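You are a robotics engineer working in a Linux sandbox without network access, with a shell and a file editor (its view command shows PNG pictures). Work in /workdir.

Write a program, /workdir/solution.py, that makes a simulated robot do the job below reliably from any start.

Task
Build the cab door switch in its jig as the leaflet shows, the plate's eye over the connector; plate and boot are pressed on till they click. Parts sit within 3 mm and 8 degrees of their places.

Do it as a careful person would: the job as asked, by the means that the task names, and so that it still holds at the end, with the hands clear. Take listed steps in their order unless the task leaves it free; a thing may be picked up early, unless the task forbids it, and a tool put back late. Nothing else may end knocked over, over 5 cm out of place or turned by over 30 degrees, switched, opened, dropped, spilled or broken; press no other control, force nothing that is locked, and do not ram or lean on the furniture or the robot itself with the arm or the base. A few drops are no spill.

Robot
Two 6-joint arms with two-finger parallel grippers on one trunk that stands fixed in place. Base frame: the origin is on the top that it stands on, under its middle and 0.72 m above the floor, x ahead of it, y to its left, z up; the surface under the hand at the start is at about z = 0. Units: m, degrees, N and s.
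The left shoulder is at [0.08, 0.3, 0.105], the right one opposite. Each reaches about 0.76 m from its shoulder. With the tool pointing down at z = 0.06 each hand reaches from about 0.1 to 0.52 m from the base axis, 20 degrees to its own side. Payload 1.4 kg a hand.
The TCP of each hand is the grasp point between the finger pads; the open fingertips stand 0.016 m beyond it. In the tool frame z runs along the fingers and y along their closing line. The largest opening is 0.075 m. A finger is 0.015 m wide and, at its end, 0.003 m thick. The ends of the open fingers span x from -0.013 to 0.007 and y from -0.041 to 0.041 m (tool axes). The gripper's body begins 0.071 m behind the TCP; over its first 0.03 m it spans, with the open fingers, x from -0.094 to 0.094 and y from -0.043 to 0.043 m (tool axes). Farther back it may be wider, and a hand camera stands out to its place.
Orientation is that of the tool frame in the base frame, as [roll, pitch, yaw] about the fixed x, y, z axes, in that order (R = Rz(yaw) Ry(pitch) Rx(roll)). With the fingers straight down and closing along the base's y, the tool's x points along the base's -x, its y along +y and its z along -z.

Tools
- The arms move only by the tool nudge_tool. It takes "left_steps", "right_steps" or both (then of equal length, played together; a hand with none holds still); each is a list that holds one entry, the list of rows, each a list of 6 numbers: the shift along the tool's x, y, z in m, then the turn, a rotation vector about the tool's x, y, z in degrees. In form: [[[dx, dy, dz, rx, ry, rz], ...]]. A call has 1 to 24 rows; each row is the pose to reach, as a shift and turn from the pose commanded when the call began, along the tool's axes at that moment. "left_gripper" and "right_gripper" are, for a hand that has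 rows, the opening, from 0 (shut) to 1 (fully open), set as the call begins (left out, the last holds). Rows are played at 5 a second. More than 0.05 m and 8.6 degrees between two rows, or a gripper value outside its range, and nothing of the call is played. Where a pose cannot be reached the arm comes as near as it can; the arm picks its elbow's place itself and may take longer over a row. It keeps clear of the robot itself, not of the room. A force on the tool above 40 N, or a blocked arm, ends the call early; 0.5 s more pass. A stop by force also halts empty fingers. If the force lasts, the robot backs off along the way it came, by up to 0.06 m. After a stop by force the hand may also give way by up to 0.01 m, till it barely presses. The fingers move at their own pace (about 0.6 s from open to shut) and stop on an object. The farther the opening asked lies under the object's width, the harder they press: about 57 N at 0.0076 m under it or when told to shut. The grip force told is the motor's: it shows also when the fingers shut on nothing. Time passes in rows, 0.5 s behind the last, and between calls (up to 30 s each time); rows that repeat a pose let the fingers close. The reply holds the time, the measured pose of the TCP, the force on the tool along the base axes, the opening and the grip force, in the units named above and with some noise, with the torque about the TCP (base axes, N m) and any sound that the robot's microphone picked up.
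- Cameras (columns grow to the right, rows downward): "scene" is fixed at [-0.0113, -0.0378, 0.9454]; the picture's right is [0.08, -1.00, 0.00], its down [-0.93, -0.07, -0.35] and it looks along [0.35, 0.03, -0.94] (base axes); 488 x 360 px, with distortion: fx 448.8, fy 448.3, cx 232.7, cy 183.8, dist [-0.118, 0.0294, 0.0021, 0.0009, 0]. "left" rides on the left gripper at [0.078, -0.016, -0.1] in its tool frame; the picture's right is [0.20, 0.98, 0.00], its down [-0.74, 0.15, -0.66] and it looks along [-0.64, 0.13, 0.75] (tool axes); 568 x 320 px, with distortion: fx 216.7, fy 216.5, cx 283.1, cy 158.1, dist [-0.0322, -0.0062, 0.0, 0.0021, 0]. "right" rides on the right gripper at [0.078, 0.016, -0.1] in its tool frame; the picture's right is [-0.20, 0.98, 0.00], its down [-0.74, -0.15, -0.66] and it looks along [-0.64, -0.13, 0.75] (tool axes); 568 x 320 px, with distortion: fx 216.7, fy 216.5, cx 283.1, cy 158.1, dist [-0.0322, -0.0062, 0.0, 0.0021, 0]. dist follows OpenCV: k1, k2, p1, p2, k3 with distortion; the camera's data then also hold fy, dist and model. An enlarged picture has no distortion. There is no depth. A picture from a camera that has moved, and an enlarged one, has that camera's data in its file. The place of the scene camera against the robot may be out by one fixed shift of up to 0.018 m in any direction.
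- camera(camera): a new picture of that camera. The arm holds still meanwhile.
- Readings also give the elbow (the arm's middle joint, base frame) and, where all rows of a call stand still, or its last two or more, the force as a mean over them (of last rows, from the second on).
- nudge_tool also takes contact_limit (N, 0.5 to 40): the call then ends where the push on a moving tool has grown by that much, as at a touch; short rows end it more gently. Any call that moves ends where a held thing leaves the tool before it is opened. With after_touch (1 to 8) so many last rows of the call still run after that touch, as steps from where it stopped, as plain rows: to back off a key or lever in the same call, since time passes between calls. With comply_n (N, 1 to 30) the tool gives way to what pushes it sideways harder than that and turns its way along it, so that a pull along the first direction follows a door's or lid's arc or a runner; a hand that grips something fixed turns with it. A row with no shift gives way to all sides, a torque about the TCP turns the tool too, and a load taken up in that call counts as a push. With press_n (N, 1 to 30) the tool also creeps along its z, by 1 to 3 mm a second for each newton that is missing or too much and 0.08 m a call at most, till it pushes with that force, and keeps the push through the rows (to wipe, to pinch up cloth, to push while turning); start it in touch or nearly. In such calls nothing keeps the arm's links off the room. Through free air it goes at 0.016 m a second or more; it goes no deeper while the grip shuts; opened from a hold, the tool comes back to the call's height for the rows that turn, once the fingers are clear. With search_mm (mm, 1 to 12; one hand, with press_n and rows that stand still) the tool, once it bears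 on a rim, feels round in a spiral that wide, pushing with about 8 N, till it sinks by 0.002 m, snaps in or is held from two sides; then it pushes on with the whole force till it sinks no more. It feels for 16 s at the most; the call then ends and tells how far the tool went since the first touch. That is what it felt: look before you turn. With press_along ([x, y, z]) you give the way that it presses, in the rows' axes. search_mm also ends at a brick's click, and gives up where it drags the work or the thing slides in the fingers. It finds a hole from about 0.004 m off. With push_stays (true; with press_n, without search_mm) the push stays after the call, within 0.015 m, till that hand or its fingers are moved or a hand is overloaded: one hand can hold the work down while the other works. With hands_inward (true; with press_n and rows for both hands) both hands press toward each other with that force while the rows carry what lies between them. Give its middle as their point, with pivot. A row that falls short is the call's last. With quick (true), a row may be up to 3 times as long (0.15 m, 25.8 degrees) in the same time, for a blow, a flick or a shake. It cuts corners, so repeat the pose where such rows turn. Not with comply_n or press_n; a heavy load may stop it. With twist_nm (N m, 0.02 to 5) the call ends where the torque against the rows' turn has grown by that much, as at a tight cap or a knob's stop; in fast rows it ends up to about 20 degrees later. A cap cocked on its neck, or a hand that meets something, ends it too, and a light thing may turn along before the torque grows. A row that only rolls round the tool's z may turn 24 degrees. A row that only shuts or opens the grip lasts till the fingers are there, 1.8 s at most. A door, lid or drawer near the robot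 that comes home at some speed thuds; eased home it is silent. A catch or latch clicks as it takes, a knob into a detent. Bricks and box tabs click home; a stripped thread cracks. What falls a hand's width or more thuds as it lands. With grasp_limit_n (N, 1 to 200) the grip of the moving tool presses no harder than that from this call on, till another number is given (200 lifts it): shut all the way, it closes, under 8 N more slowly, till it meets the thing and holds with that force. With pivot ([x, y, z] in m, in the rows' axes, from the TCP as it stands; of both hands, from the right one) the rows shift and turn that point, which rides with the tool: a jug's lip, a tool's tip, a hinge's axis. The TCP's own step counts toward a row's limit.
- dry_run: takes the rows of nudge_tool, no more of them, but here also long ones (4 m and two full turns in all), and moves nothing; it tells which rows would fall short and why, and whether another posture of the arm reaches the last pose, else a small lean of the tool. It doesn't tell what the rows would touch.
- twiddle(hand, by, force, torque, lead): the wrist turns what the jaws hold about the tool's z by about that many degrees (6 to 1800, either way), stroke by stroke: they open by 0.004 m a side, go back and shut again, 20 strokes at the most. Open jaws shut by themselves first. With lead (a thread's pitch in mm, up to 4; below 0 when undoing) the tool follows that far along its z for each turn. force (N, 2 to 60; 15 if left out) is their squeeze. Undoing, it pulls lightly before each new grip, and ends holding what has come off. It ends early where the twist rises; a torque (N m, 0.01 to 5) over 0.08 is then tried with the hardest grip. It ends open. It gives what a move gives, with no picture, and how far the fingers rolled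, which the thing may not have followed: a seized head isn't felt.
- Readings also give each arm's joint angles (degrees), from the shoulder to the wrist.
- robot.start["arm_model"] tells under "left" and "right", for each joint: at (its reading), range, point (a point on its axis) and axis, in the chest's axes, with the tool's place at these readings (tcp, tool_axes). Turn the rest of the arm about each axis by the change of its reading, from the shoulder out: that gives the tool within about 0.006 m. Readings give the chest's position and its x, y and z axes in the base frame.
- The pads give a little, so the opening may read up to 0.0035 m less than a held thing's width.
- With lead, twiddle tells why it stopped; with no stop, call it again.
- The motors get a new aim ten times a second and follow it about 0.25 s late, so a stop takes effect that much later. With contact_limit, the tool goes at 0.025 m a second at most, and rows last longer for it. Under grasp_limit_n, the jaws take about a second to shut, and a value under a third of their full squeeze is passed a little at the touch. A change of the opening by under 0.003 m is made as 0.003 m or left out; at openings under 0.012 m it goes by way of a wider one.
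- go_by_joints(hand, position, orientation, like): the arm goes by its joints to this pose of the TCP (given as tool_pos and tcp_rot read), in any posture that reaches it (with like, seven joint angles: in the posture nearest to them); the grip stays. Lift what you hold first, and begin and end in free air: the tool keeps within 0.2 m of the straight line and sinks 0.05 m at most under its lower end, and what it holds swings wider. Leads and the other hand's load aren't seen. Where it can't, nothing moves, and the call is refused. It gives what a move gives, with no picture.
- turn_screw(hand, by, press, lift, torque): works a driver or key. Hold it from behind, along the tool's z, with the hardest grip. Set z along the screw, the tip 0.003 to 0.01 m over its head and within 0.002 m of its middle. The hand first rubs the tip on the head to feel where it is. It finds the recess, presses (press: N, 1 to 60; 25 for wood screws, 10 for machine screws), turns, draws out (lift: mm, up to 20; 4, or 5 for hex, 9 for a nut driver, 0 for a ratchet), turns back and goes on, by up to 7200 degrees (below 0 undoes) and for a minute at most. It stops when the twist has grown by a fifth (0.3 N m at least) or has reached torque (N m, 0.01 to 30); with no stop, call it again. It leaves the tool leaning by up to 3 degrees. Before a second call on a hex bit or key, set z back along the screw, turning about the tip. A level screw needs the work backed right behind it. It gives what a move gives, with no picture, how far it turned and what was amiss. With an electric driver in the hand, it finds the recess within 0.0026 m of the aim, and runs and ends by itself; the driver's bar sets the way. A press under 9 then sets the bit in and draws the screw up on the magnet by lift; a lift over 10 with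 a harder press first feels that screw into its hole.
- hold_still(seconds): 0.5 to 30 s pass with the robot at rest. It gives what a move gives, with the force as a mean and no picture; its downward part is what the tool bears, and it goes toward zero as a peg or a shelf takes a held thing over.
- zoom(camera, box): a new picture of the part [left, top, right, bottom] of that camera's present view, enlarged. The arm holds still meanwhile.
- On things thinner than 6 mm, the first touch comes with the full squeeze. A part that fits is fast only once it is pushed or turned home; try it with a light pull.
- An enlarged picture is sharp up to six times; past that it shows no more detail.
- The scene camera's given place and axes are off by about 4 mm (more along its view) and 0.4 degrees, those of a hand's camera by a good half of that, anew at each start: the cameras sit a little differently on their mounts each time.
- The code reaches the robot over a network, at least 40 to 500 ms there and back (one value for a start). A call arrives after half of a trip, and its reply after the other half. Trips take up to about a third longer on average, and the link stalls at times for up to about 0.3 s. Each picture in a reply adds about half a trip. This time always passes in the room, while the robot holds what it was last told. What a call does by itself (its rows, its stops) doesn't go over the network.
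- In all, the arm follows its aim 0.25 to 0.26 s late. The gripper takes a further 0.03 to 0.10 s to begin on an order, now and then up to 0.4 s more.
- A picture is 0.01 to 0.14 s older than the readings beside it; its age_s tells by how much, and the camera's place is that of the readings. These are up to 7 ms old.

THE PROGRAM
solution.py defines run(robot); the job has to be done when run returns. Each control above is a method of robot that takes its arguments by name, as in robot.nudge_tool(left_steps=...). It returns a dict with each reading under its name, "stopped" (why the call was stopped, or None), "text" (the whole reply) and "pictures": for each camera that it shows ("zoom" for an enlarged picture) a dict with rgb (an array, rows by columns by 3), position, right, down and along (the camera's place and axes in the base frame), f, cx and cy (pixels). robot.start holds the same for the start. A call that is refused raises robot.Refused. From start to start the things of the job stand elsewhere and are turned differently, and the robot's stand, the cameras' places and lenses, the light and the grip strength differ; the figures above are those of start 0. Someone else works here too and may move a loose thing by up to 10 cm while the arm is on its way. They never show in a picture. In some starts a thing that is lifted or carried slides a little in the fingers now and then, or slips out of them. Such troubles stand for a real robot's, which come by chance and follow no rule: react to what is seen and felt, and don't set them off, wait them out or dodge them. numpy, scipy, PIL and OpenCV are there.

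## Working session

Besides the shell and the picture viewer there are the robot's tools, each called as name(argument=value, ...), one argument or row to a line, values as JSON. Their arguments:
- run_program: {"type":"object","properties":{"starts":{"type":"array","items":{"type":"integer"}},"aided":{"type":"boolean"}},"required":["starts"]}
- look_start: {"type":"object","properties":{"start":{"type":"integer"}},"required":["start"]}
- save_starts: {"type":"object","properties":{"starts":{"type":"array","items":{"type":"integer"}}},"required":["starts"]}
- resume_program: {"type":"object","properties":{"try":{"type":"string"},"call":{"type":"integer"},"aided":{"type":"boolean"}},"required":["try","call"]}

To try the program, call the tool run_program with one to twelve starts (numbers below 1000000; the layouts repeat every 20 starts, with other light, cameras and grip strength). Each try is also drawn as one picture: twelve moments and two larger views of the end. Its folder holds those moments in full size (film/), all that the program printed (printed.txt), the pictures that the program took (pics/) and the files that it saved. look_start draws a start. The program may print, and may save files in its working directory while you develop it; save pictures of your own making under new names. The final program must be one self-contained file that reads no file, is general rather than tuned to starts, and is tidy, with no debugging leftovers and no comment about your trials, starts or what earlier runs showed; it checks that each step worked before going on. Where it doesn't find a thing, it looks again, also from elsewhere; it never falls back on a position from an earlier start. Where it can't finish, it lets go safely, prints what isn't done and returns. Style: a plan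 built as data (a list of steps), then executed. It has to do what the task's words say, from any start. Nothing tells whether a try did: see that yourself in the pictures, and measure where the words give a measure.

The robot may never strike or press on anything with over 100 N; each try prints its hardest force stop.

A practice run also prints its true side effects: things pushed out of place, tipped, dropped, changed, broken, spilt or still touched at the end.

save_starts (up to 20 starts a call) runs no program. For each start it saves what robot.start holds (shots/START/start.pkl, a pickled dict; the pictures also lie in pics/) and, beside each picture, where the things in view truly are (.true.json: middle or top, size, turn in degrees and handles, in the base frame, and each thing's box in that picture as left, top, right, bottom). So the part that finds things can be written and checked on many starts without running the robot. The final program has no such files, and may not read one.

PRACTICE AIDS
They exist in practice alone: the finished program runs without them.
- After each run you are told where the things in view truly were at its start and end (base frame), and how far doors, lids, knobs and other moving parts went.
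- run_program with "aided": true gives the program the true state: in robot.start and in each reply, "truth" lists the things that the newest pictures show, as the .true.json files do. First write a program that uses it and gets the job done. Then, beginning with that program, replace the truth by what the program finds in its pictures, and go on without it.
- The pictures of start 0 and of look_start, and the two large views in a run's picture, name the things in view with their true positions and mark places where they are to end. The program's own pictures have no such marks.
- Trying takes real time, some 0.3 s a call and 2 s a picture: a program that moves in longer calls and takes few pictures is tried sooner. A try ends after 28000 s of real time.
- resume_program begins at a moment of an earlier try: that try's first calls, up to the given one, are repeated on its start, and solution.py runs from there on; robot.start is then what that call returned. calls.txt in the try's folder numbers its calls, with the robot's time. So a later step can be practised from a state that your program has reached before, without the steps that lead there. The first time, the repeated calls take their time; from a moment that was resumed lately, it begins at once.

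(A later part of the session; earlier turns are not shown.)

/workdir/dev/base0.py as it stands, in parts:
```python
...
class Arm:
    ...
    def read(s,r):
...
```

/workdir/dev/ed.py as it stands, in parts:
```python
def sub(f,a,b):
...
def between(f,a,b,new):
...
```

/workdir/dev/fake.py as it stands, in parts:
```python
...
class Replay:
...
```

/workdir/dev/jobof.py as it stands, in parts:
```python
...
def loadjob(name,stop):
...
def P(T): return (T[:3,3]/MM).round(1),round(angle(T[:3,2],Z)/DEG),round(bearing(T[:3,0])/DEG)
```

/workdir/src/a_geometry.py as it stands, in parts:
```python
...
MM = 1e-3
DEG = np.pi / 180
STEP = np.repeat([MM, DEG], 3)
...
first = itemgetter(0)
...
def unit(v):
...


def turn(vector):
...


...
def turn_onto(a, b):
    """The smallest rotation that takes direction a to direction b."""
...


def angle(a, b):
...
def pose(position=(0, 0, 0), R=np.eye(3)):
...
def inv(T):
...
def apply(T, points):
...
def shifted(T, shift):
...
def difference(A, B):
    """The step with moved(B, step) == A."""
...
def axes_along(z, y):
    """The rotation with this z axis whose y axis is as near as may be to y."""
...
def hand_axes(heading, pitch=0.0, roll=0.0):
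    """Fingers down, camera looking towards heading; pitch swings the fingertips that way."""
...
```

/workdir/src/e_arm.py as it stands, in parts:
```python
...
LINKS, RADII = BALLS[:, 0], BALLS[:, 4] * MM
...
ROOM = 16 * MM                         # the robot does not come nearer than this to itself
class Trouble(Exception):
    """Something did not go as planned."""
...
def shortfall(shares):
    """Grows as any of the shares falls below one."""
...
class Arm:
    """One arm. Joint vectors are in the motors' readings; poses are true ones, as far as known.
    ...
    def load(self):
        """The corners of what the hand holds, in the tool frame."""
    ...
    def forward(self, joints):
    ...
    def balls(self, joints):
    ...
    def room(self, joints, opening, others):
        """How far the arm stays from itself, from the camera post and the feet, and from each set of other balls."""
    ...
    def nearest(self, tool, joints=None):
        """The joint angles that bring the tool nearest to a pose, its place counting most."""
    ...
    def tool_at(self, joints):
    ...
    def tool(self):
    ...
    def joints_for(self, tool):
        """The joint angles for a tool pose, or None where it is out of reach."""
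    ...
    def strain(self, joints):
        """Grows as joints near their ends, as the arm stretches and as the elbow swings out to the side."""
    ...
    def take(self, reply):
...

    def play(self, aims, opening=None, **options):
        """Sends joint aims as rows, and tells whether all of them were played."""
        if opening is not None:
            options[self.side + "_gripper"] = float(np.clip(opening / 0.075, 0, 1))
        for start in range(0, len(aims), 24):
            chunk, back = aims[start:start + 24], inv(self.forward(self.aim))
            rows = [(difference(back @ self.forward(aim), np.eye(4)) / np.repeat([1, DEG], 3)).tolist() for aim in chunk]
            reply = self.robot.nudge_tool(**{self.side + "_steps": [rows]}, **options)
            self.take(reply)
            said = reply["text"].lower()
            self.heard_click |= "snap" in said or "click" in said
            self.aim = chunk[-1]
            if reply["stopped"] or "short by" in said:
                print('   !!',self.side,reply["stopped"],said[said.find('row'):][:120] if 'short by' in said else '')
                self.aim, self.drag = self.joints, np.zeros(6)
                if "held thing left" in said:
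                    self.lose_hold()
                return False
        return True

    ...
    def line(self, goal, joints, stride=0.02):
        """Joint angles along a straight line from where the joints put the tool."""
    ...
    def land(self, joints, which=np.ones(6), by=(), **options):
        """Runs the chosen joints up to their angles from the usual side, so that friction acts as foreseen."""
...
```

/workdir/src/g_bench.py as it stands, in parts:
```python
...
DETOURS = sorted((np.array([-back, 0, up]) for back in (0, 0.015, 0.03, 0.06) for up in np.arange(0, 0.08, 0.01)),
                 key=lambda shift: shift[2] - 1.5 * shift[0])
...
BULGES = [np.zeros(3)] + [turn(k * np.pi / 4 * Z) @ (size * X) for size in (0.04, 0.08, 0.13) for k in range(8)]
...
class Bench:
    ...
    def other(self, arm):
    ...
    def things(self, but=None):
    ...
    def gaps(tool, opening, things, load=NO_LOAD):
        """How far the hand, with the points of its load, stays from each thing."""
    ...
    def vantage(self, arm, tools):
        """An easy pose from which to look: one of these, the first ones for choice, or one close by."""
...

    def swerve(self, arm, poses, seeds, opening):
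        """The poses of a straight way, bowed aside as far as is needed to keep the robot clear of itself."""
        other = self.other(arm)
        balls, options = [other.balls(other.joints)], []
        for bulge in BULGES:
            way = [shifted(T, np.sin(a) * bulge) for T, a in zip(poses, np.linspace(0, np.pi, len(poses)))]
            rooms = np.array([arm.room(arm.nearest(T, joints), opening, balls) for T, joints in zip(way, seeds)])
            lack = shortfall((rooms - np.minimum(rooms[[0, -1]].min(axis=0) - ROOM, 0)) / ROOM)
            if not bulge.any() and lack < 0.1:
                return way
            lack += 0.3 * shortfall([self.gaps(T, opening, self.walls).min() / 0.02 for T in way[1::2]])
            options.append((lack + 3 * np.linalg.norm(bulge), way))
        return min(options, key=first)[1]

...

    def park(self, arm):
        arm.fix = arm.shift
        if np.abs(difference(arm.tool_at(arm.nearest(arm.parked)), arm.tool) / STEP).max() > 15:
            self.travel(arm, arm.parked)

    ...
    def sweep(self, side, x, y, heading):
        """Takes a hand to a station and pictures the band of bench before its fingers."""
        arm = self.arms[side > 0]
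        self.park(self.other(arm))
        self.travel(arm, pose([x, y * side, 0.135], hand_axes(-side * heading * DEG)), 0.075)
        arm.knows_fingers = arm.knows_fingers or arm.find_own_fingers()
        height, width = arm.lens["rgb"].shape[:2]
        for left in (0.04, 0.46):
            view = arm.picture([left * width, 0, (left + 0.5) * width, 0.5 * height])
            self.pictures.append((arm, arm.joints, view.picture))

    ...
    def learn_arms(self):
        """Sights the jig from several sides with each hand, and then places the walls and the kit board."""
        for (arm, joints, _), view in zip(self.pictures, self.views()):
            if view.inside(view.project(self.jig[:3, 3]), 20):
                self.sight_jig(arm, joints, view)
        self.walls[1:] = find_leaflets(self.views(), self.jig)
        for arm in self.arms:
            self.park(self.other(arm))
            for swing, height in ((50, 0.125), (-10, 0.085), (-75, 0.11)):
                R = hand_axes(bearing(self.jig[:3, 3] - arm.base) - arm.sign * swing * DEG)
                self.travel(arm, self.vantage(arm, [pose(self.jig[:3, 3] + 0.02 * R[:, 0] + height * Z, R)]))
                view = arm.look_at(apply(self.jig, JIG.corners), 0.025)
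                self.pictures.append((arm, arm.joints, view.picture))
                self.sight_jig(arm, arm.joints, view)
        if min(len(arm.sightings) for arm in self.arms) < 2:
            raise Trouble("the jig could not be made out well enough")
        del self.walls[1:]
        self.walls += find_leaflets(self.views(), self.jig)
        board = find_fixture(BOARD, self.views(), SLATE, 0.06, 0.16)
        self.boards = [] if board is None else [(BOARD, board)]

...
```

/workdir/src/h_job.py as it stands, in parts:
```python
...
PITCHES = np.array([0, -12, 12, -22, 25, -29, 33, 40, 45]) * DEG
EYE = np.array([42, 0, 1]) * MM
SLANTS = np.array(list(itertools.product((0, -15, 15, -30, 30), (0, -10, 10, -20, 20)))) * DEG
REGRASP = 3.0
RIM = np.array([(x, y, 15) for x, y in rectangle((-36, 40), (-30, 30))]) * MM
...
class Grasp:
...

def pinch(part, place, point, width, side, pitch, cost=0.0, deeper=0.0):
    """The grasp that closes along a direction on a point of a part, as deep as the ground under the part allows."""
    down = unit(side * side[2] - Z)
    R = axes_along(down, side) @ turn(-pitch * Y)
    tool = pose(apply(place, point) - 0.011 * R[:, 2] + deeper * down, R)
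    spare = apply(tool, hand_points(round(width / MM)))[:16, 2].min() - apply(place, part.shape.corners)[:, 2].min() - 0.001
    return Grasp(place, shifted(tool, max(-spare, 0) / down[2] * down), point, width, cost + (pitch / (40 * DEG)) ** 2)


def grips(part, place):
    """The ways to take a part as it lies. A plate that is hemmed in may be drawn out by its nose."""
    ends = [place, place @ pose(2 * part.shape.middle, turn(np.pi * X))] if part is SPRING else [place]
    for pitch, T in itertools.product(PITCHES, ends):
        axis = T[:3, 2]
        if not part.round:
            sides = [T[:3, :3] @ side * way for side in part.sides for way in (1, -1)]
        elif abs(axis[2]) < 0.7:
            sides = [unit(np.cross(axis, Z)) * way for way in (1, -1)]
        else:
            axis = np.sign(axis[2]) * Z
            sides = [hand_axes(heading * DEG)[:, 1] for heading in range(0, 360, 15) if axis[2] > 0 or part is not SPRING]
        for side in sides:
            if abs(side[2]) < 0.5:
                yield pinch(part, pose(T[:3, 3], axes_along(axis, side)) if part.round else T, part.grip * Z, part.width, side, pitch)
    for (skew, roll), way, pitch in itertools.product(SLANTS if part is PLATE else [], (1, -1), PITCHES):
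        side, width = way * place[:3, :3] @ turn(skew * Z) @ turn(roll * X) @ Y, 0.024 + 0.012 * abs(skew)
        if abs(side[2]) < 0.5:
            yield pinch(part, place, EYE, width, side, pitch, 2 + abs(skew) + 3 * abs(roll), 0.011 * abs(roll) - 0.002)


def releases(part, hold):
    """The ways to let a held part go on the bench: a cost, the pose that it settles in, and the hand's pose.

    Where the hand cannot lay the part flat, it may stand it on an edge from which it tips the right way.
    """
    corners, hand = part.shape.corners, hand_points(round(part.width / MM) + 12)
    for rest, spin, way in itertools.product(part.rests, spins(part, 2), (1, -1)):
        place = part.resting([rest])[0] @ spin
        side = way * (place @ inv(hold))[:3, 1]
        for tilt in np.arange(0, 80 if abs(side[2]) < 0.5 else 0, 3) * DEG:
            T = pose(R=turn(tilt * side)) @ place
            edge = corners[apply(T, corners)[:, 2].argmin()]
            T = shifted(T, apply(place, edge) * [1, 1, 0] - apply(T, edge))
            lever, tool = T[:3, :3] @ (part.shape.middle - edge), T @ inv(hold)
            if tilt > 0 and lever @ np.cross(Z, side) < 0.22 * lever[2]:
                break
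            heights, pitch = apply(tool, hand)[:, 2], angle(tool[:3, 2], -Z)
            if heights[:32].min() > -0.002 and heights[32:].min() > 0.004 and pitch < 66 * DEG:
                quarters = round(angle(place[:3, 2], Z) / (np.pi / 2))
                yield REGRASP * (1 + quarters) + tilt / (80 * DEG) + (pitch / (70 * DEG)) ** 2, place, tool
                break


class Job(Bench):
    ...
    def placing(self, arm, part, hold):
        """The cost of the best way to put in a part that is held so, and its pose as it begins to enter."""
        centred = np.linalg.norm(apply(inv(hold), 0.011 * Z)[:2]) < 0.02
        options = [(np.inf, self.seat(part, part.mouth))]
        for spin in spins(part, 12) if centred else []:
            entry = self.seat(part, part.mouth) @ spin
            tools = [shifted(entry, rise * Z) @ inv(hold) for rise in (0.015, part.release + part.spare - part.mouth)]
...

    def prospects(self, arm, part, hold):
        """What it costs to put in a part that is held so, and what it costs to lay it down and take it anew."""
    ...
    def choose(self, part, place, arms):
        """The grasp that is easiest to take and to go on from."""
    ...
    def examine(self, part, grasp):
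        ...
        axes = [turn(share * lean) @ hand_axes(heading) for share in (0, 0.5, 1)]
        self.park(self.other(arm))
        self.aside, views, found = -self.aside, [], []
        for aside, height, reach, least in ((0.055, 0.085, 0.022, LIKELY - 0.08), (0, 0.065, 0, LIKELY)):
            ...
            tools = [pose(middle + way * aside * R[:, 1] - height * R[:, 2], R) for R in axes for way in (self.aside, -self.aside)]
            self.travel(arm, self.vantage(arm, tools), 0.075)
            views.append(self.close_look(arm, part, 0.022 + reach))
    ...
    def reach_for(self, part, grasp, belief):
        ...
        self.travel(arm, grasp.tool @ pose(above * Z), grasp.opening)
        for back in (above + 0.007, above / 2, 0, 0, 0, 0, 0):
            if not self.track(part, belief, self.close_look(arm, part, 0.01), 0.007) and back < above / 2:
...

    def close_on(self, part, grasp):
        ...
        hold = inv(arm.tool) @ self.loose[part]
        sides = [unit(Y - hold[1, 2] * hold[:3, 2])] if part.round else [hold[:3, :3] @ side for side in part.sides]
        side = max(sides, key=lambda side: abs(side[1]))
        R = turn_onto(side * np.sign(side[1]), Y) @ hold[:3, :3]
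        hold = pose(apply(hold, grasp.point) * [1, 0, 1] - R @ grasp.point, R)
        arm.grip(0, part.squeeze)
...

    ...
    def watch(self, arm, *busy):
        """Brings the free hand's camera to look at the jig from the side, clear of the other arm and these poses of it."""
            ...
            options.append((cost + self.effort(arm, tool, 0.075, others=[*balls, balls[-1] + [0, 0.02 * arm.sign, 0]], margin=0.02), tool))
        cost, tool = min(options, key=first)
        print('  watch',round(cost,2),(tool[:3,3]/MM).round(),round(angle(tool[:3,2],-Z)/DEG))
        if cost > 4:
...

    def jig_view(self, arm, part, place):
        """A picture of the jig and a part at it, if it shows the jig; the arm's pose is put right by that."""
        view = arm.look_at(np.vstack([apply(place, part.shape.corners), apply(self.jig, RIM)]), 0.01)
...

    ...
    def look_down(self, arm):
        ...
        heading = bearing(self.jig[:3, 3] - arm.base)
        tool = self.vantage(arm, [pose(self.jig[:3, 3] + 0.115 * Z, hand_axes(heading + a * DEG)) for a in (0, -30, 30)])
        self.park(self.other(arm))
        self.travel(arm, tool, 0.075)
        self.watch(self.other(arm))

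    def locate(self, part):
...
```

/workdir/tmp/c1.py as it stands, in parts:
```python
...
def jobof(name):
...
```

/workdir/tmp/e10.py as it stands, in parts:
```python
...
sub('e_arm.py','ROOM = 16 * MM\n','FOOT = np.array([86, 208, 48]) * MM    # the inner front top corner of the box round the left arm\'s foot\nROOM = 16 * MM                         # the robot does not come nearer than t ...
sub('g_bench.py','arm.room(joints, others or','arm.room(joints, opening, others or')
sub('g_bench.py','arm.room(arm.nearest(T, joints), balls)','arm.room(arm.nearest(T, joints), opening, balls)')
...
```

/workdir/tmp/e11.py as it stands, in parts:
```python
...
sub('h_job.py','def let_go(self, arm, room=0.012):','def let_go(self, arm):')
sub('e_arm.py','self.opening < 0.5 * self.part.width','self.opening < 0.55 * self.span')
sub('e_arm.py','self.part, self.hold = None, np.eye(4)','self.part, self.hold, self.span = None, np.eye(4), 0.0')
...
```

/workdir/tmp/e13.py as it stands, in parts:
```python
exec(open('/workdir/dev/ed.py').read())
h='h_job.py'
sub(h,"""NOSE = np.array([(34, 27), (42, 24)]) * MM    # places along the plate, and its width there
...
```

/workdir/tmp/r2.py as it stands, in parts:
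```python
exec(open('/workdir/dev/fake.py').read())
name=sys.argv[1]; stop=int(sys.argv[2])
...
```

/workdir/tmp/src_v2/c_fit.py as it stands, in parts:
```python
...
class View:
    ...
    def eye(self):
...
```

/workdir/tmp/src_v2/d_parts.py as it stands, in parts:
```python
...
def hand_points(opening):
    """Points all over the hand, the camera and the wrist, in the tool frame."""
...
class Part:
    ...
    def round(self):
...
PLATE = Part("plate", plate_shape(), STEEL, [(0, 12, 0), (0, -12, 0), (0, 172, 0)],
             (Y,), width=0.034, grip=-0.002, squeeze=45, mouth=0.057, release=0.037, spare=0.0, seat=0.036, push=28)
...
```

```bash
cd /workdir && export OMP_NUM_THREADS=1 OPENBLAS_NUM_THREADS=1 && cat > tmp/r22.py <<'E'
exec(open('/workdir/dev/jobof.py').read())
import time
job=loadjob('021_start147',171); t=time.time()
for a in job.arms: a.fix=a.shift
place=shifted(job.loose[PLATE],-0.002*Z)
SLANTS=[]
for yaw in (0,-20,20):
  for dy in (0,0.015):
    for dx in (0.0,0.01,0.02,0.03,0.045,0.06):
        T=pose(place[:3,3]+[dx,dy,0],turn(yaw*DEG*Z)@place[:3,:3])
        g=job.choose(PLATE,T,job.arms); a=g.arm; q=a.joints_for(g.tool)
        print(yaw,dx,dy,a.side,round(g.cost,2),g.opening,P(g.tool),(a.room(q,g.opening,[job.other(a).parked_balls])/MM).round(),(job.gaps(g.tool,g.opening,job.boards+job.walls[:1])/MM).round(1),np.round(job.prospects(a,PLATE,inv(g.tool)@g.place),1))
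E
timeout 550 python3 tmp/r22.py
```

```text
0 0.0 0 right 16.14 0.052000000000000005 (array([119.8, 214.8,  17.6]), 135, -92) [244.  74.   0.   3.] [ 4.2 -2.4] [0.  3.5]
0 0.01 0 right 15.84 0.044000000000000004 (array([129.8, 214.8,  17.6]), 135, -92) [244.  79.   0.  -0.] [3.4 3.5] [0.  3.5]
0 0.02 0 left 13.0 0.044000000000000004 (array([140. , 224.8,  20.5]), 168, 89) [ -4. 133.  10. 383.] [ 2.6 -0.3] [0. 3.]
0 0.03 0 left 7.76 0.052000000000000005 (array([150. , 224.8,  20.5]), 168, 89) [  4. 138.  17. 384.] [1.9 2.3] [0. 3.]
0 0.045 0 left 2.39 0.052000000000000005 (array([165. , 224.8,  20.5]), 168, 89) [ 14. 148.  34. 385.] [ 1.9 17. ] [0. 3.]
0 0.06 0 left 2.27 0.052000000000000005 (array([180. , 224.8,  20.5]), 168, 89) [ 26. 158.  47. 387.] [ 1.9 25.5] [0. 3.]
0 0.0 0.015 right 23.4 0.052000000000000005 (array([119.8, 229.8,  17.6]), 135, -92) [246.  87.   0. -11.] [11.1 -2.4] [0.  3.5]
0 0.01 0.015 right 26.18 0.052000000000000005 (array([129.8, 229.8,  17.6]), 135, -92) [246.  92.   0. -14.] [10.6 -1.2] [0.  3.5]
0 0.02 0.015 left 17.5 0.044000000000000004 (array([140. , 237.6,  20.8]), 179, 89) [-13. 123.   8. 359.] [9.4 3.6] [0. 3.]
0 0.03 0.015 left 6.24 0.052000000000000005 (array([150. , 237.6,  20.8]), 179, 89) [ -3. 128.  15. 365.] [ 9.2 11.9] [0. 3.]
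0 0.045 0.015 left 0.51 0.052000000000000005 (array([165. , 237.6,  20.8]), 179, 89) [ 13. 137.  31. 375.] [ 7.1 15.3] [0. 3.]
0 0.06 0.015 left 0.13 0.052000000000000005 (array([180. , 237.6,  20.8]), 179, 89) [ 26. 147.  45. 380.] [ 5.  26.4] [0. 3.]
-20 0.0 0 left 23.34 0.052000000000000005 (array([119.8, 222.5,  20.8]), 179, 69) [ -9. 112.   0. 327.] [-0.6 -0.9] [0. 3.]
-20 0.01 0 left 15.51 0.044000000000000004 (array([129.8, 222.5,  20.8]), 179, 69) [  0. 117.   1. 331.] [-0.6  4.1] [0. 3.]
-20 0.02 0 left 11.05 0.044000000000000004 (array([139.8, 222.5,  20.8]), 179, 69) [  3. 120.   5. 335.] [-0.6  9.2] [0. 3.]
-20 0.03 0 left 6.88 0.044000000000000004 (array([149.8, 222.5,  20.8]), 179, 69) [  8. 123.  13. 340.] [-0.6 15.2] [0. 3.]
-20 0.045 0 left 7.44 0.044000000000000004 (array([164.8, 222.5,  20.8]), 179, 69) [ 17. 130.  29. 349.] [-1.6 26.2] [0. 3.]
-20 0.06 0 left 11.94 0.044000000000000004 (array([179. , 220.4,  20.5]), 168, 69) [ 37. 115.  36. 311.] [-3.1 35.8] [0.6 3. ]
-20 0.0 0.015 left 30.85 0.052000000000000005 (array([119.8, 237.5,  20.8]), 179, 69) [-17. 125.   0. 343.] [  5.1 -10.9] [0. 3.]
-20 0.01 0.015 left 21.2 0.044000000000000004 (array([129. , 235.4,  20.5]), 168, 69) [-10.  95.   0. 306.] [1.8 1.7] [0.6 3. ]
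-20 0.02 0.015 left 14.21 0.044000000000000004 (array([139. , 235.4,  20.5]), 168, 69) [  0. 108.   0. 309.] [0.4 7.8] [0.6 3. ]
-20 0.03 0.015 left 8.14 0.044000000000000004 (array([149. , 235.4,  20.5]), 168, 69) [  7. 114.   6. 312.] [ 0.3 13.7] [0.6 3. ]
-20 0.045 0.015 left 2.13 0.052000000000000005 (array([164.8, 237.5,  20.8]), 179, 69) [  5. 144.  19. 368.] [ 4.3 20. ] [0. 3.]
-20 0.06 0.015 left 0.61 0.044000000000000004 (array([179.8, 237.5,  20.8]), 179, 69) [ 17. 152.  39. 375.] [ 4.4 35.2] [0. 3.]
20 0.0 0 right 16.87 0.052000000000000005 (array([122.4, 215.9,  18.2]), 140, -71) [253. 111.   0.   8.] [ 8.3 -2.5] [0.  3.4]
20 0.01 0 right 14.99 0.044000000000000004 (array([132.4, 215.9,  18.2]), 140, -71) [254. 118.   0.   7.] [4.7 4. ] [0.  3.4]
20 0.02 0 right 11.53 0.044000000000000004 (array([142.6, 215.3,  17.6]), 135, -72) [249. 121.   4.  16.] [ 3.6 12.7] [0.  3.5]
20 0.03 0 right 7.69 0.044000000000000004 (array([152.4, 215.9,  18.2]), 140, -71) [253. 134.  14.   6.] [ 3.8 21.2] [0.  3.4]
20 0.045 0 right 5.87 0.044000000000000004 (array([167.4, 215.9,  18.2]), 140, -71) [252. 141.  30.   9.] [ 1.7 27.4] [0.  3.4]
20 0.06 0 right 8.12 0.052000000000000005 (array([182.4, 215.9,  18.2]), 140, -71) [252. 148.  40.  14.] [ 0.1 32.2] [0.  3.4]
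20 0.0 0.015 right 18.13 0.052000000000000005 (array([122.4, 230.9,  18.2]), 140, -71) [254. 116.   0.  -4.] [13.1 -2.5] [0.  3.4]
20 0.01 0.015 right 15.71 0.044000000000000004 (array([132.6, 230.3,  17.6]), 135, -72) [250. 124.   0.   2.] [11.4  4.1] [0.  3.5]
20 0.02 0.015 right 12.33 0.044000000000000004 (array([142.6, 230.3,  17.6]), 135, -72) [251. 131.   4.   1.] [11.4 12.7] [0.  3.5]
20 0.03 0.015 right 9.43 0.044000000000000004 (array([152.6, 230.3,  17.6]), 135, -72) [251. 135.  15.   2.] [11.4 18.7] [0.  3.5]
20 0.045 0.015 right 7.64 0.052000000000000005 (array([167.6, 230.3,  17.6]), 135, -72) [252. 142.  26.   6.] [11.5 24.9] [0.  3.5]
20 0.06 0.015 left 4.58 0.052000000000000005 (array([179.4, 239.8,  20.5]), 168, 109) [  6. 178.  36. 393.] [8.8 4.3] [0. 3.]
```

```bash
cd /workdir && export OMP_NUM_THREADS=1 OPENBLAS_NUM_THREADS=1 && cat tmp/r2.py; cat > tmp/r23.py <<'E'
exec(open('/workdir/dev/fake.py').read())
name=sys.argv[1]
r=Replay(name); L=r.L; arms={s:Arm(r,s) for s in ('left','right')}
n=0
for i,e in enumerate(L):
    if e['tag']!='nudge_tool': continue
    side='left' if 'left_steps' in e['kw'] else 'right'; a=arms[side]; o=arms['right' if side=='left' else 'left']
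    q0=a.joints.copy(); a.take(e['r']); o.take(e['r'])
    t=e['r']['text']
    if 'short by' in t:
        n+=1
        k=t.find('short by'); 
        print(i,side,len(e['kw'][side+'_steps'][0]),(q0/DEG).round(),'->',(a.joints/DEG).round(),(a.tool[:3,3]/MM).round(),'room',(a.room(a.joints,a.opening,[o.balls(o.joints)])/MM).round(),t[max(0,k-60):k+35].replace('\n',' '))
        if n>11: break
E
python3 tmp/r23.py 024_start187
```

```text
exec(open('/workdir/dev/fake.py').read())
name=sys.argv[1]; stop=int(sys.argv[2])
import io,contextlib
r=Replay(name); r.L=r.L[:stop+1]
J=[]
_init=Job.__init__
def init(s,robot): _init(s,robot); J.append(s)
Job.__init__=init
buf=io.StringIO()
try:
    with contextlib.redirect_stdout(buf): run(r)
except End as e: print(e)
job=J[0]
print(buf.getvalue()[-1500:])
def strip(job):
    for a in job.arms: a.robot=None; a.reply={k:v for k,v in a.reply.items() if k!='pictures'}
strip(job)
pickle.dump(job,open(f'/workdir/tmp/job_{name}_{stop}.pkl','wb'))
59 left 24 [-13. -18. 117.  76.  88. -13.] -> [ -1. -33. 124.  76.  62. -54.] [213. 257. 145.] room [ 48. 221. 125.  16.]  arm can: row 17 (row 17: the arm would meet the other arm; short by 0.004 m and 3.0 degrees) r
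60 left 16 [ -1. -33. 124.  76.  62. -54.] -> [ -1. -33. 124.  76.  62. -54.] [213. 257. 145.] room [ 48. 221. 125.  16.] he arm can: row 2 (row 2: the arm would meet the other arm; short by 0.005 m and 4.0 degrees) r
84 left 24 [-12. -18. 117.  76.  88. -13.] -> [ 16. -60. 131.  79.  95. -13.] [149. 299. 147.] room [  3. 215.  90.  23.] m can: row 14 (row 14: the arm would meet the robot's body; short by 0.003 m and 1.0 degrees) r
85 left 24 [ 16. -60. 131.  79.  95. -13.] -> [ 16. -60. 131.  79.  95. -13.] [149. 299. 147.] room [  3. 215.  90.  24.] arm can: row 2 (row 2: the arm would meet the robot's body; short by 0.012 m and 1.0 degrees) r
107 left 24 [-13. -18. 118.  76.  89. -13.] -> [ 11. -56. 131.  81.  90. -17.] [141. 298. 138.] room [  4. 217.  78.  24.] m can: row 14 (row 14: the arm would meet the robot's body; short by 0.024 m and 4.0 degrees) r
108 left 22 [ 11. -56. 131.  81.  90. -17.] -> [ 11. -56. 131.  81.  90. -17.] [141. 299. 137.] room [  4. 218.  78.  24.] arm can: row 2 (row 2: the arm would meet the robot's body; short by 0.012 m and 1.0 degrees) r
202 left 24 [ 83. -62. 135.  68. 109.  25.] -> [ 51. -66. 132.  71.  93.   9.] [132. 215. 162.] room [ 13. 194. 107.  36.] arm can: row 5 (row 5: the arm would meet the robot's body; short by 0.013 m and 2.0 degrees) r
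203 left 23 [ 51. -66. 132.  71.  93.   9.] -> [ 51. -66. 132.  71.  93.   9.] [132. 215. 162.] room [ 13. 194. 107.  36.] arm can: row 2 (row 2: the arm would meet the robot's body; short by 0.019 m and 4.0 degrees) r
205 left 23 [ 51. -66. 132.  71.  93.   9.] -> [ 51. -66. 132.  71.  93.   9.] [132. 216. 162.] room [ 13. 194. 107.  35.] arm can: row 2 (row 2: the arm would meet the robot's body; short by 0.018 m and 4.0 degrees) r
206 left 23 [ 51. -66. 132.  71.  93.   9.] -> [ 51. -66. 132.  71.  93.   9.] [131. 216. 162.] room [ 13. 194. 107.  36.] arm can: row 2 (row 2: the arm would meet the robot's body; short by 0.018 m and 4.0 degrees) r
208 left 23 [ 51. -66. 132.  71.  93.   9.] -> [ 51. -66. 132.  71.  93.   9.] [131. 216. 162.] room [ 13. 194. 107.  35.] arm can: row 2 (row 2: the arm would meet the robot's body; short by 0.019 m and 4.0 degrees) r
209 left 23 [ 51. -66. 132.  71.  93.   9.] -> [ 51. -66. 132.  71.  93.   9.] [131. 216. 162.] room [ 13. 194. 107.  35.] arm can: row 2 (row 2: the arm would meet the robot's body; short by 0.019 m and 4.0 degrees) r
```

```bash
cd /workdir && export OMP_NUM_THREADS=1 OPENBLAS_NUM_THREADS=1 && ls dev tmp/*probe* 2>/dev/null | tr '\n' ' '; grep -l dry_run dev/*.py tmp/*.py; python3 - <<'E'
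import pickle,glob
for f in ['runs/022_start7/log.pkl','runs/019_start0/log.pkl']:
    try: L=pickle.load(open(f,'rb'))
    except Exception as e: print(f,e); continue
    D=[e for e in L if e['tag']=='dry_run']; print(f,len(D))
    seen=0
    for e in D:
        t=e['r']['text']
        if ('short' in t)==(seen%2==0):
            print(list(e['r'].keys()),len(list(e['kw'].values())[0][0]),repr(t[:700])); seen+=1
        if seen>2: break
E
head -c 1500 runs/022_start7/printed.txt
```

```text
dev: aid.py base0.py brief.sh data.py dims.py e1.py e2.py e3.py e4.py e5.py ed.py fake.py hist.py jobof.py lib.py mk.sh names.py rec.py show.sh t1.py t2.py t3.py t4.py util.py dev/e1.py
tmp/x_dry.py
tmp/x_dry2.py
runs/022_start7/log.pkl [Errno 2] No such file or directory: 'runs/022_start7/log.pkl'
runs/019_start0/log.pkl 560
['stopped', 'text', 'right hand would fall short', 'truth', 'pictures'] 24 "right hand would fall short: row 18, 19, 20, 21, 22, 23, 24 (row 18: the arm would meet the robot's body; short by 0.006 m and 1.0 degrees; no clear posture reaches the last pose from here; it does with the tool turned by [-13.0, -8.0, 0.0] degrees about the base axes)"
['stopped', 'text', 'every row is in reach', 'truth', 'pictures'] 24 'every row is in reach'
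['stopped', 'text', 'right hand would fall short', 'truth', 'pictures'] 24 "right hand would fall short: row 20, 21, 22, 23, 24 (row 20: the arm would meet the robot's body; short by 0.006 m and 2.0 degrees; no clear posture reaches the last pose from here)"
Traceback (most recent call last):
  File "solution.py", line 1985, in run
    open('debug.txt','w').write(buf.getvalue()); ls=buf.getvalue().split('\n'); print('troubles',sum(l.startswith('  the ') or l.startswith('  no ') for l in ls),ls[-2][:60])
                                                                                                                                                                  ~~^^^^
IndexError: list index out of range
```

```bash
cd /workdir && export OMP_NUM_THREADS=1 OPENBLAS_NUM_THREADS=1 && cat > tmp/e14.py <<'E'
exec(open('/workdir/dev/ed.py').read())
h='h_job.py'; g='g_bench.py'; e='e_arm.py'
between(h,"EYE = np.array","REGRASP =","""# Grasps between the plate's collar and one of its tabs: the hand's lean, the point between the pads, and the width.
LEANS = [(10 * DEG, (0, 0.0046, 0.0046), 0.027), (20 * DEG, (0, 0.0051, 0.0017), 0.029)]
""")
between(h,"def pinch(","\n\ndef grips",'''def pinch(part, place, point, width, side, pitch, cost=0.0):
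    """The grasp that closes along a direction on a point of a part, as deep as the ground under the part allows."""
    down = unit(side * side[2] - Z)
    R = axes_along(down, side) @ turn(-pitch * Y)
    tool = pose(apply(place, point) - 0.011 * R[:, 2], R)
    spare = apply(tool, hand_points(round(width / MM)))[:16, 2].min() - apply(place, part.shape.corners)[:, 2].min() - 0.001
    return Grasp(place, shifted(tool, max(-spare, 0) / down[2] * down), point, width, cost + (pitch / (40 * DEG)) ** 2)
''')
sub(h,"A plate that is hemmed in may be drawn out by its nose.","A plate that is hemmed in may be drawn out by its collar and one tab.")
between(h,"    for (skew, roll), way, pitch in","\n\ndef releases","""    if part is PLATE and place[2, 2] > 0.9:
        for (lean, point, width), tab, way, pitch in itertools.product(LEANS, (1, -1), (1, -1), PITCHES[:3]):
            side = way * place[:3, :3] @ turn(-tab * lean * X) @ Y
            yield pinch(part, place, tab * np.array(point) * [1, 1, tab], width, side, pitch, 2.0)
""")
sub(h,"tab * np.array(point) * [1, 1, tab]","np.multiply(point, [1, tab, 1])")
sub(h,"""        centred = np.linalg.norm(apply(inv(hold), 0.011 * Z)[:2]) < 0.02
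""","""        square = part.round or np.abs(part.sides @ hold[1, :3]).max() > np.cos(6 * DEG)
""")
sub(h,"if centred else","if square else")
between(h,"        sides = [unit(Y - hold[1, 2]","        hold = pose(apply(hold, grasp.point)","""        side = unit(Y - hold[1, 2] * hold[:3, 2]) if part.round else (hold @ inv(grasp.place) @ grasp.tool)[:3, 1]
        R = turn_onto(side, Y) @ hold[:3, :3]
""")
# routes checked beforehand
between(e,"    def play(self","        if opening is not None:",'''    def rows(self, aims):
        back = inv(self.forward(self.aim))
        rows = [(difference(back @ self.forward(aim), np.eye(4)) / np.repeat([1, DEG], 3)).tolist() for aim in aims]
        return {self.side + "_steps": [rows]}

    def objection(self, path):
        """What the robot has against a path of joint angles, or None."""
        text = self.robot.dry_run(**self.rows(path[::-(len(path) // 25 + 1)][::-1]))["text"]
        if "fall short" in text: print('   dry',self.side,text[text.find('('):][:130])
        return text if "fall short" in text else None

    def play(self, aims, opening=None, **options):
        """Sends joint aims as rows, and tells whether all of them were played."""
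''')
between(e,"            chunk, back = aims[start","            self.take(reply)","""            chunk = aims[start:start + 24]
            reply = self.robot.nudge_tool(**self.rows(chunk), **options)
""")
between(g,"    def swerve(self","    def park(self",'''    def swerves(self, arm, poses, seeds, opening):
        """A straight way and ways bowed aside; those that should keep the robot clear of itself come first."""
        other = self.other(arm)
        balls, options = [other.balls(other.joints)], []
        for bulge in BULGES:
            way = [shifted(T, np.sin(a) * bulge) for T, a in zip(poses, np.linspace(0, np.pi, len(poses)))]
            rooms = np.array([arm.room(arm.nearest(T, joints), opening, balls) for T, joints in zip(way, seeds)])
            lack = shortfall((rooms - np.minimum(rooms[[0, -1]].min(axis=0) - ROOM, 0)) / ROOM)
            if not bulge.any() and lack < 0.1:
                yield way
            else:
                lack += 0.3 * shortfall([self.gaps(T, opening, self.walls).min() / 0.02 for T in way[1::2]])
                options.append((lack + 3 * np.linalg.norm(bulge), way))
        yield from (way for _, way in sorted(options, key=first)[:8])

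    def raised(self, poses, opening, load):
        """The poses of a way, moved so that the hand and its load stay above and off everything known."""
        floor = 0.04 if len(load) else 0.055 if self.loose else 0.105
        obstacles, detours = self.things() + self.walls, []
        for T in poses:
            lift = max(floor - apply(T, np.vstack([hand_points(round(opening / MM)), load]))[:, 2].min(), 0) * Z
            shifts = DETOURS if T[0, 3] > 0.18 else [shift for shift in DETOURS if shift[0] == 0]
            clear = (shift for shift in shifts if self.gaps(shifted(T, lift + shift), opening, obstacles, load).min() > 0.014)
            detours.append(np.abs(lift + next(clear, 0.03 * Z)))
        return [shifted(T, shift) for T, shift in zip(poses, maximum_filter1d(np.array(detours), 5, axis=0) * [-1, 1, 1])]

    def route(self, arm, goal, opening):
        """Joint angles on a safe way to the goal that the robot agrees to, or None."""
        last, start, end = arm.nearest(goal), arm.tool[:3, 3], goal[:3, 3]
        count = int(max(np.linalg.norm(end - start) / 0.026, np.abs(last - arm.joints).max() / (6 * DEG))) + 2
        seeds = np.linspace(arm.joints, last, count)
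        straight = [pose(place, arm.tool_at(joints)[:3, :3]) for place, joints in zip(np.linspace(start, end, count), seeds)]
        for way in self.swerves(arm, straight, seeds, opening):
            way = self.raised(way, opening, arm.load)
            path = arm.line(way[0], arm.joints) + [arm.nearest(T, joints) for T, joints in zip(way[1:], seeds[1:])]
            path += arm.line(goal, path[-1])[:-1] + [arm.nearest(goal, last)]
            objection = arm.objection(path)
            if objection is None:
                return path
            if "no clear posture" in objection:
                break
        return None

    def gets_to(self, arm, goal, opening=None):
        """Takes a hand to a pose; tells whether it got there."""
        arm.fix = arm.shift
        for _ in range(2):
            path = self.route(arm, goal, max(arm.opening, opening or 0))
            if path is None:
                break
            arm.land(path[-1], by=path[:-1], opening=opening)
            if np.linalg.norm(difference(arm.tool, arm.tool_at(path[-1]))[:3]) < 0.02:
                return True
            if arm.reply["stopped"]:
                break
        arm.mishaps.append(goal)
        return False

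    def travel(self, arm, goal, opening=None):
        if not self.gets_to(arm, goal, opening):
            raise Trouble(f"the {arm.side} hand was held up on its way")

    def go_and_look(self, arm, tools):
        """Takes a hand to an easy pose near one of these, the other hand being parked."""
        self.park(self.other(arm))
        if not any(self.gets_to(arm, self.vantage(arm, tools), 0.075) for _ in range(4)):
            raise Trouble(f"the {arm.side} hand finds no place to look from")

''')
sub(g,"""        self.travel(arm, pose([x, y * side, 0.135], hand_axes(-side * heading * DEG)), 0.075)
""","""        if not self.gets_to(arm, pose([x, y * side, 0.135], hand_axes(-side * heading * DEG)), 0.075):
            return
""")
sub(g,"""            self.park(self.other(arm))
            for swing, height""","""            for swing, height""")
sub(g,"self.travel(arm, self.vantage(arm, [pose(self.jig[:3, 3] + 0.02 * R[:, 0] + height * Z, R)]))","self.go_and_look(arm, [pose(self.jig[:3, 3] + 0.02 * R[:, 0] + height * Z, R)])")
sub(h,"""        self.park(self.other(arm))
        self.aside, views""","""        self.aside, views""")
sub(h,"self.travel(arm, self.vantage(arm, tools), 0.075)","self.go_and_look(arm, tools)")
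between(h,"        tool = self.vantage(arm, [pose(self.jig[:3, 3] + 0.115","        self.watch(self.other(arm))\n","""        self.go_and_look(arm, [pose(self.jig[:3, 3] + 0.115 * Z, hand_axes(heading + a * DEG)) for a in (0, -30, 30)])
""")
between(h,"        cost, tool = min(options, key=first)\n        print('  watch'","\n    def jig_view","""        for cost, tool in sorted(options, key=first)[:6]:
            print('  watch',round(cost,2),(tool[:3,3]/MM).round(),round(angle(tool[:3,2],-Z)/DEG))
            if cost < 4 and (np.abs(difference(tool, arm.tool) / STEP).max() < 20 or self.gets_to(arm, tool, 0.075)):
                return
        self.park(arm)
""")
sub(h,"""        for back in (above + 0.007,""","""        if arm.objection(arm.line(grasp.tool @ pose(-0.002 * Z), arm.joints)):
            raise Trouble(f"the {arm.side} arm cannot get at the {part.name} this way")
        for back in (above + 0.007,""")
E
python3 tmp/e14.py; dev/mk.sh; python3 dev/names.py; timeout 500 python3 tmp/r17.py
```

```text
2016 solution.py
undefined RESUME in __init__
unused globals []
unused methods {'__getattr__'}
unknown attrs set()
1 left 9.6 [0.     0.0051 0.0017] 0.039 (array([128.9, 225.3,  25.4]), 157, 88) [  3. 149.  14. 383.] [ 4.1 10.2] [-0.    0.94 -0.34] (inf, np.float64(3.0941538851825454))
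[(np.float64(3.19), (array([-17.5,   0. ,  11.1]), 12, 0), (array([-13. ,   9.8,  25.1]), 153, 178)), (np.float64(3.27), (array([-17.5,   0. ,  11.1]), 12, 0), (array([-21.7,   9.4,  22. ]), 160, -176)), (np.float64(3.09), (array([-18. ,   0. ,  11.1]), 12, 0), (array([-19.8,   8.9,  23. ]), 159, 179)), (np.float64(3.09), (array([-18. ,   0. ,  11.1]), 12, 0), (array([-19.8,   8.9,  23. ]), 159, 179))]
1 left 10.6 [0.     0.0051 0.0017] 0.039 (array([128.9, 225.3,  25.4]), 157, 88) [  3. 149.  14. 383.] [ 4.1 10.2] [-0.    0.94 -0.34] (inf, np.float64(3.0941538851825454))
[(np.float64(3.19), (array([-17.5,   0. ,  11.1]), 12, 0), (array([-13. ,   9.8,  25.1]), 153, 178)), (np.float64(3.27), (array([-17.5,   0. ,  11.1]), 12, 0), (array([-21.7,   9.4,  22. ]), 160, -176)), (np.float64(3.09), (array([-18. ,   0. ,  11.1]), 12, 0), (array([-19.8,   8.9,  23. ]), 159, 179)), (np.float64(3.09), (array([-18. ,   0. ,  11.1]), 12, 0), (array([-19.8,   8.9,  23. ]), 159, 179))]
1 left 11.6 [0.     0.0051 0.0017] 0.039 (array([128.9, 225.3,  25.4]), 157, 88) [  3. 149.  14. 383.] [ 4.1 10.2] [-0.    0.94 -0.34] (inf, np.float64(3.0941538851825454))
[(np.float64(3.19), (array([-17.5,   0. ,  11.1]), 12, 0), (array([-13. ,   9.8,  25.1]), 153, 178)), (np.float64(3.27), (array([-17.5,   0. ,  11.1]), 12, 0), (array([-21.7,   9.4,  22. ]), 160, -176)), (np.float64(3.09), (array([-18. ,   0. ,  11.1]), 12, 0), (array([-19.8,   8.9,  23. ]), 159, 179)), (np.float64(3.09), (array([-18. ,   0. ,  11.1]), 12, 0), (array([-19.8,   8.9,  23. ]), 159, 179))]
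```

```bash
cd /workdir && export OMP_NUM_THREADS=1 OPENBLAS_NUM_THREADS=1 && cat > tmp/r24.py <<'E'
exec(open('/workdir/dev/jobof.py').read())
import time
job=loadjob('021_start147',171); t=time.time()
for a in job.arms: a.fix=a.shift
place=shifted(job.loose[PLATE],[0.001,-0.002,-0.002])
res=[]
for arm in job.arms:
  for lean in (10,15,20,25,30):
    for skew in (-30,-20,-10,0,10,20,30):
      for way in (1,-1):
        for pitch in (-30,-22,-12,0,12,22,33,45):
            r=lean*DEG; w=(26.05+3.5*np.tan(r))/np.cos(r)+8*abs(np.sin(skew*DEG))
            c=np.array([0,-9-3.5*np.tan(r),2.3]); s=np.array([0,np.cos(r),-np.sin(r)]); up=np.array([0,np.sin(r),np.cos(r)])
            S=turn(skew*DEG*Z); pt=S@(c+s*w/2+5*up)*MM
            g=pinch(PLATE,place,pt,w*MM,way*place[:3,:3]@S@s,pitch*DEG)
            q=arm.joints_for(g.tool)
            if q is None: continue
            op=w*MM+0.008
            room=arm.room(q,op,[job.other(arm).parked_balls])
            gb=job.gaps(g.tool,op,job.boards+job.walls[:1]); 
            if gb.min()<0.001: continue
            F=apply(inv(place)@g.tool,hand_points(round(w)))[:16]; F=F[F[:,1]<0]
            B=arm.balls(q); own=cdist(B,B)-RADII-RADII[:,None]; own[LINKS<2]=1; own[:,LINKS!=0]=1
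            res.append((round(room.min()/MM,1),arm.side,lean,skew,way,pitch,(room/MM).round(),(gb/MM).round(1),round(F[:,2].min()/MM,1),round(arm.strain(q),2),[int(k) for k in np.unravel_index(own.argmin(),own.shape)]))
res.sort(key=first,reverse=True)
for r in res[:25]: print(*r)
print()
for r in [r for r in res if r[3]==0][:8]: print(*r)
E
timeout 550 python3 tmp/r24.py
```

```text
18.9 left 30 20 1 12 [ 19. 190.  24. 401.] [ 4.7 19. ] 10.9 0.0 [24, 0]
18.3 left 30 30 1 0 [ 18. 188.  24. 390.] [ 3.2 17.7] 11.1 0.0 [21, 1]
17.9 left 30 30 1 12 [ 18. 205.  27. 416.] [7.5 9.5] 12.8 0.0 [24, 0]
16.2 left 30 0 -1 0 [ 16. 188.  20. 371.] [ 3.4 14.4] 5.3 0.0 [15, 0]
14.9 left 25 -10 -1 0 [ 15. 164.  17. 360.] [ 1.3 10. ] 1.9 0.0 [17, 0]
14.3 left 30 0 -1 12 [ 14. 157.  18. 342.] [ 1.4 14.4] 5.6 0.0 [15, 1]
13.8 left 30 0 -1 -12 [ 14. 207.  23. 403.] [5.2 9.8] 7.0 0.0 [17, 0]
13.7 left 25 20 1 12 [ 14. 182.  22. 398.] [ 5.8 10.1] 7.3 0.0 [24, 0]
13.6 left 25 20 1 0 [ 14. 157.  18. 373.] [ 1.2 14.1] 5.5 0.0 [21, 1]
12.7 left 25 10 1 12 [ 13. 165.  19. 390.] [ 1.4 13.1] 5.8 0.0 [24, 0]
10.8 left 30 10 1 22 [ 11. 194.  24. 414.] [ 3.3 17. ] 9.7 0.0 [24, 0]
10.7 left 25 30 1 -12 [ 11. 157.  19. 363.] [ 1.1 16.7] 7.9 0.0 [21, 1]
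10.6 left 25 0 1 12 [ 11. 152.  17. 380.] [ 1.  11.1] 4.4 0.0 [24, 0]
10.6 left 30 20 1 22 [ 11. 207.  26. 423.] [ 6.6 17.4] 11.4 0.0 [24, 0]
9.1 left 30 30 1 22 [  9. 212.  23. 437.] [11.2  5.9] 13.1 0.0 [24, 0]
8.8 right 30 30 -1 45 [238. 143.   9.  11.] [ 7.4 21.1] 12.1 0.0 [13, 5]
8.4 left 30 10 -1 22 [  8. 159.  19. 339.] [ 5.2 17. ] 7.9 0.81 [15, 1]
8.3 left 30 0 -1 -22 [  8. 215.  24. 431.] [4.5 3.5] 7.5 0.0 [17, 0]
8.2 left 20 10 1 12 [  8. 158.  18. 388.] [2.4 9.4] 2.5 0.0 [24, 0]
7.6 left 30 10 -1 12 [  8. 185.  21. 361.] [ 6.7 17. ] 7.6 0.02 [15, 1]
7.5 left 25 -10 -1 -12 [  7. 196.  20. 392.] [ 2. 10.] 3.7 0.0 [17, 0]
7.0 left 30 10 -1 0 [  7. 197.  23. 391.] [8.8 9.2] 7.3 0.0 [15, 0]
6.3 right 30 20 -1 45 [252. 115.   6.  17.] [ 1.9 19. ] 10.3 0.0 [13, 5]
5.4 right 25 30 -1 45 [240. 141.   5.   8.] [ 9.8 17.6] 8.6 0.0 [13, 5]
5.4 left 20 0 1 12 [  5. 147.  16. 381.] [2.3 8.2] 2.0 0.0 [24, 0]

16.2 left 30 0 -1 0 [ 16. 188.  20. 371.] [ 3.4 14.4] 5.3 0.0 [15, 0]
14.3 left 30 0 -1 12 [ 14. 157.  18. 342.] [ 1.4 14.4] 5.6 0.0 [15, 1]
13.8 left 30 0 -1 -12 [ 14. 207.  23. 403.] [5.2 9.8] 7.0 0.0 [17, 0]
10.6 left 25 0 1 12 [ 11. 152.  17. 380.] [ 1.  11.1] 4.4 0.0 [24, 0]
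8.3 left 30 0 -1 -22 [  8. 215.  24. 431.] [4.5 3.5] 7.5 0.0 [17, 0]
5.4 left 20 0 1 12 [  5. 147.  16. 381.] [2.3 8.2] 2.0 0.0 [24, 0]
5.2 left 15 0 1 0 [  5. 117.  12. 352.] [3.1 9. ] 1.2 0.0 [21, 1]
5.2 left 25 0 -1 12 [  5. 155.  16. 344.] [ 3.2 11.1] 2.7 0.09 [15, 1]
```

```bash
cd /workdir && export OMP_NUM_THREADS=1 OPENBLAS_NUM_THREADS=1 && cat > tmp/r25.py <<'E'
exec(open('/workdir/dev/jobof.py').read())
import time
job=loadjob('021_start147',171); t=time.time()
for a in job.arms: a.fix=a.shift; print((a.offsets/DEG).round(1),(a.shift[:3,3]/MM).round(1))
place=shifted(job.loose[PLATE],[0.001,-0.002,-0.002])
for mode in ('hole','rake'):
  res=[]
  for arm in job.arms:
    for heading in range(0,360,15):
      for roll in (-40,-30,-15,0,15,30,40):
        for pitch in ((25,35,45) if mode=='hole' else (-20,-10,0,12,25,40)):
            R=hand_axes(heading*DEG,pitch*DEG,roll*DEG)
            if mode=='hole': tool=pose(apply(place,[0,0,0.003])-R@[0.0055,0,0.0157],R)
            else:
                tool=pose(apply(place,[0,-0.0155,0.003])-R@[0.0055*np.sign(pitch),0,0.0157],R)
            q=arm.joints_for(tool)
            if q is None: continue
            room=arm.room(q,0,[job.other(arm).parked_balls])
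            gb=job.gaps(tool,0,job.boards+job.walls[:1]); 
            if gb.min()<0.003: continue
            q2=arm.joints_for(shifted(tool,[0.05,0.015,0]))
            if q2 is None: continue
            room2=arm.room(q2,0,[job.other(arm).parked_balls])
            res.append((round(min(room.min(),room2.min())/MM,1),arm.side,heading,roll,pitch,(room/MM).round(),(room2/MM).round(),(gb/MM).round(1),round(arm.strain(q),2),round(job.gaps(tool,0,[(PLATE.shape,place)])[0]/MM,1)))
  res.sort(key=first,reverse=True)
  print(mode)
  for r in res[:16]: print(*r)
E
timeout 550 python3 tmp/r25.py
```

```text
[-0.2 -0.5  1.5  4.3 -0.8  0.4] [24.3 -2.4  3.4]
[0.6 0.  1.2 3.5 1.6 1.4] [18.3 -3.1  2.9]
hole
21.6 left 240 -40 25 [ 22. 143.  26. 350.] [ 53. 195.  76. 380.] [10.4 14.6] 0.0 -2.3
21.4 left 45 40 25 [ 33.  67.  21. 301.] [ 50. 119.  69. 326.] [10.6 18.3] 0.26 -2.5
21.1 left 225 -40 25 [ 27. 114.  21. 339.] [ 47. 165.  66. 361.] [10.4 13.9] 0.0 -2.2
20.7 left 45 30 25 [ 24.  64.  21. 306.] [ 38. 115.  59. 329.] [10.9 18. ] 0.38 -2.4
18.7 left 30 40 25 [ 31.  47.  19. 285.] [ 44.  93.  56. 325.] [ 9.9 18.1] 0.0 -2.5
17.4 left 30 30 25 [ 19.  54.  17. 294.] [ 32.  96.  50. 335.] [10.4 17.7] 0.0 -2.5
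16.1 left 255 -40 25 [ 16. 176.  30. 371.] [ 51. 217.  81. 403.] [ 9.6 16.2] 0.0 -2.4
15.1 left 15 40 25 [ 25.  54.  15. 262.] [ 39.  84.  46. 303.] [ 9.8 17.9] 0.0 -2.4
14.3 right 75 40 45 [245. 103.  14.  15.] [252. 151.  66.  31.] [ 8.6 18.1] 0.0 -2.5
13.3 right 60 40 45 [233.  76.  13.  14.] [239. 120.  57.  22.] [10.  17.9] 0.0 -2.3
13.1 left 225 -30 25 [ 13. 126.  22. 349.] [ 36. 176.  65. 375.] [11.4 14. ] 0.0 -2.5
12.7 left 255 -40 35 [ 13. 191.  31. 387.] [ 51. 217.  82. 418.] [10.1 16.5] 0.03 -2.5
12.0 left 15 30 25 [ 12.  68.  13. 279.] [ 29.  95.  39. 321.] [10.5 17.7] 0.0 -2.5
11.7 right 90 30 45 [252. 122.  14.  12.] [247. 163.  66.  15.] [11.8 18.1] 0.0 -2.4
11.5 right 75 30 45 [244.  90.  13.  12.] [249. 136.  60.  21.] [11.8 17.9] 0.0 -2.5
11.5 right 75 40 35 [250. 113.  15.  12.] [244. 160.  66.  12.] [10.8 18.1] 0.0 -2.3
rake
14.8 left 75 40 0 [ 18. 165.  15. 357.] [ 38. 216.  66. 388.] [12.9  6.7] 0.0 -0.9
14.5 left 75 40 -10 [ 15. 179.  15. 371.] [ 36. 217.  65. 401.] [9.6 7.2] 0.0 -1.0
13.3 left 270 -40 0 [ 22. 139.  13. 367.] [ 43. 186.  66. 392.] [8.1 7.5] 0.0 -0.9
12.9 left 270 -40 12 [ 13. 158.  16. 377.] [ 37. 205.  68. 410.] [9.5 7.5] 0.0 -0.9
12.4 left 255 -40 12 [ 16. 142.  12. 349.] [ 39. 189.  63. 381.] [9.5 7.4] 0.0 -0.8
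11.4 left 60 40 12 [ 19. 111.  11. 321.] [ 40. 164.  64. 350.] [12.7  7.2] 0.0 -0.8
11.2 left 60 40 0 [ 19. 129.  11. 335.] [ 38. 181.  63. 363.] [11.4  6.7] 0.0 -1.4
11.0 left 240 -40 25 [ 11. 131.  11. 347.] [ 41. 182.  60. 375.] [10.7  7. ] 0.0 -1.2
10.4 left 60 40 -20 [ 10. 167.  11. 369.] [ 38. 216.  62. 397.] [10.4  7. ] 0.0 -2.5
10.4 left 60 40 -10 [ 15. 145.  10. 348.] [ 37. 196.  61. 376.] [9.8 6.8] 0.0 -1.5
10.2 left 255 -40 0 [ 23. 121.  10. 345.] [ 42. 167.  62. 365.] [7.5 6.7] 0.0 -0.8
10.1 left 60 30 12 [ 10. 107.  11. 325.] [ 27. 159.  65. 351.] [15.1  7.4] 0.0 -0.9
9.9 left 285 -40 12 [ 10. 177.  18. 398.] [ 35. 217.  70. 423.] [9.5 7.4] 0.0 -1.0
9.7 left 255 -30 0 [ 14. 115.  10. 339.] [ 30. 159.  62. 373.] [9.  7.1] 0.0 -0.8
9.2 left 240 -40 12 [ 18. 108.   9. 331.] [ 40. 160.  56. 359.] [9.5 7.2] 0.0 -0.6
9.1 left 60 30 0 [  9. 129.  12. 342.] [ 25. 180.  64. 369.] [11.8  7.1] 0.0 -0.7
```

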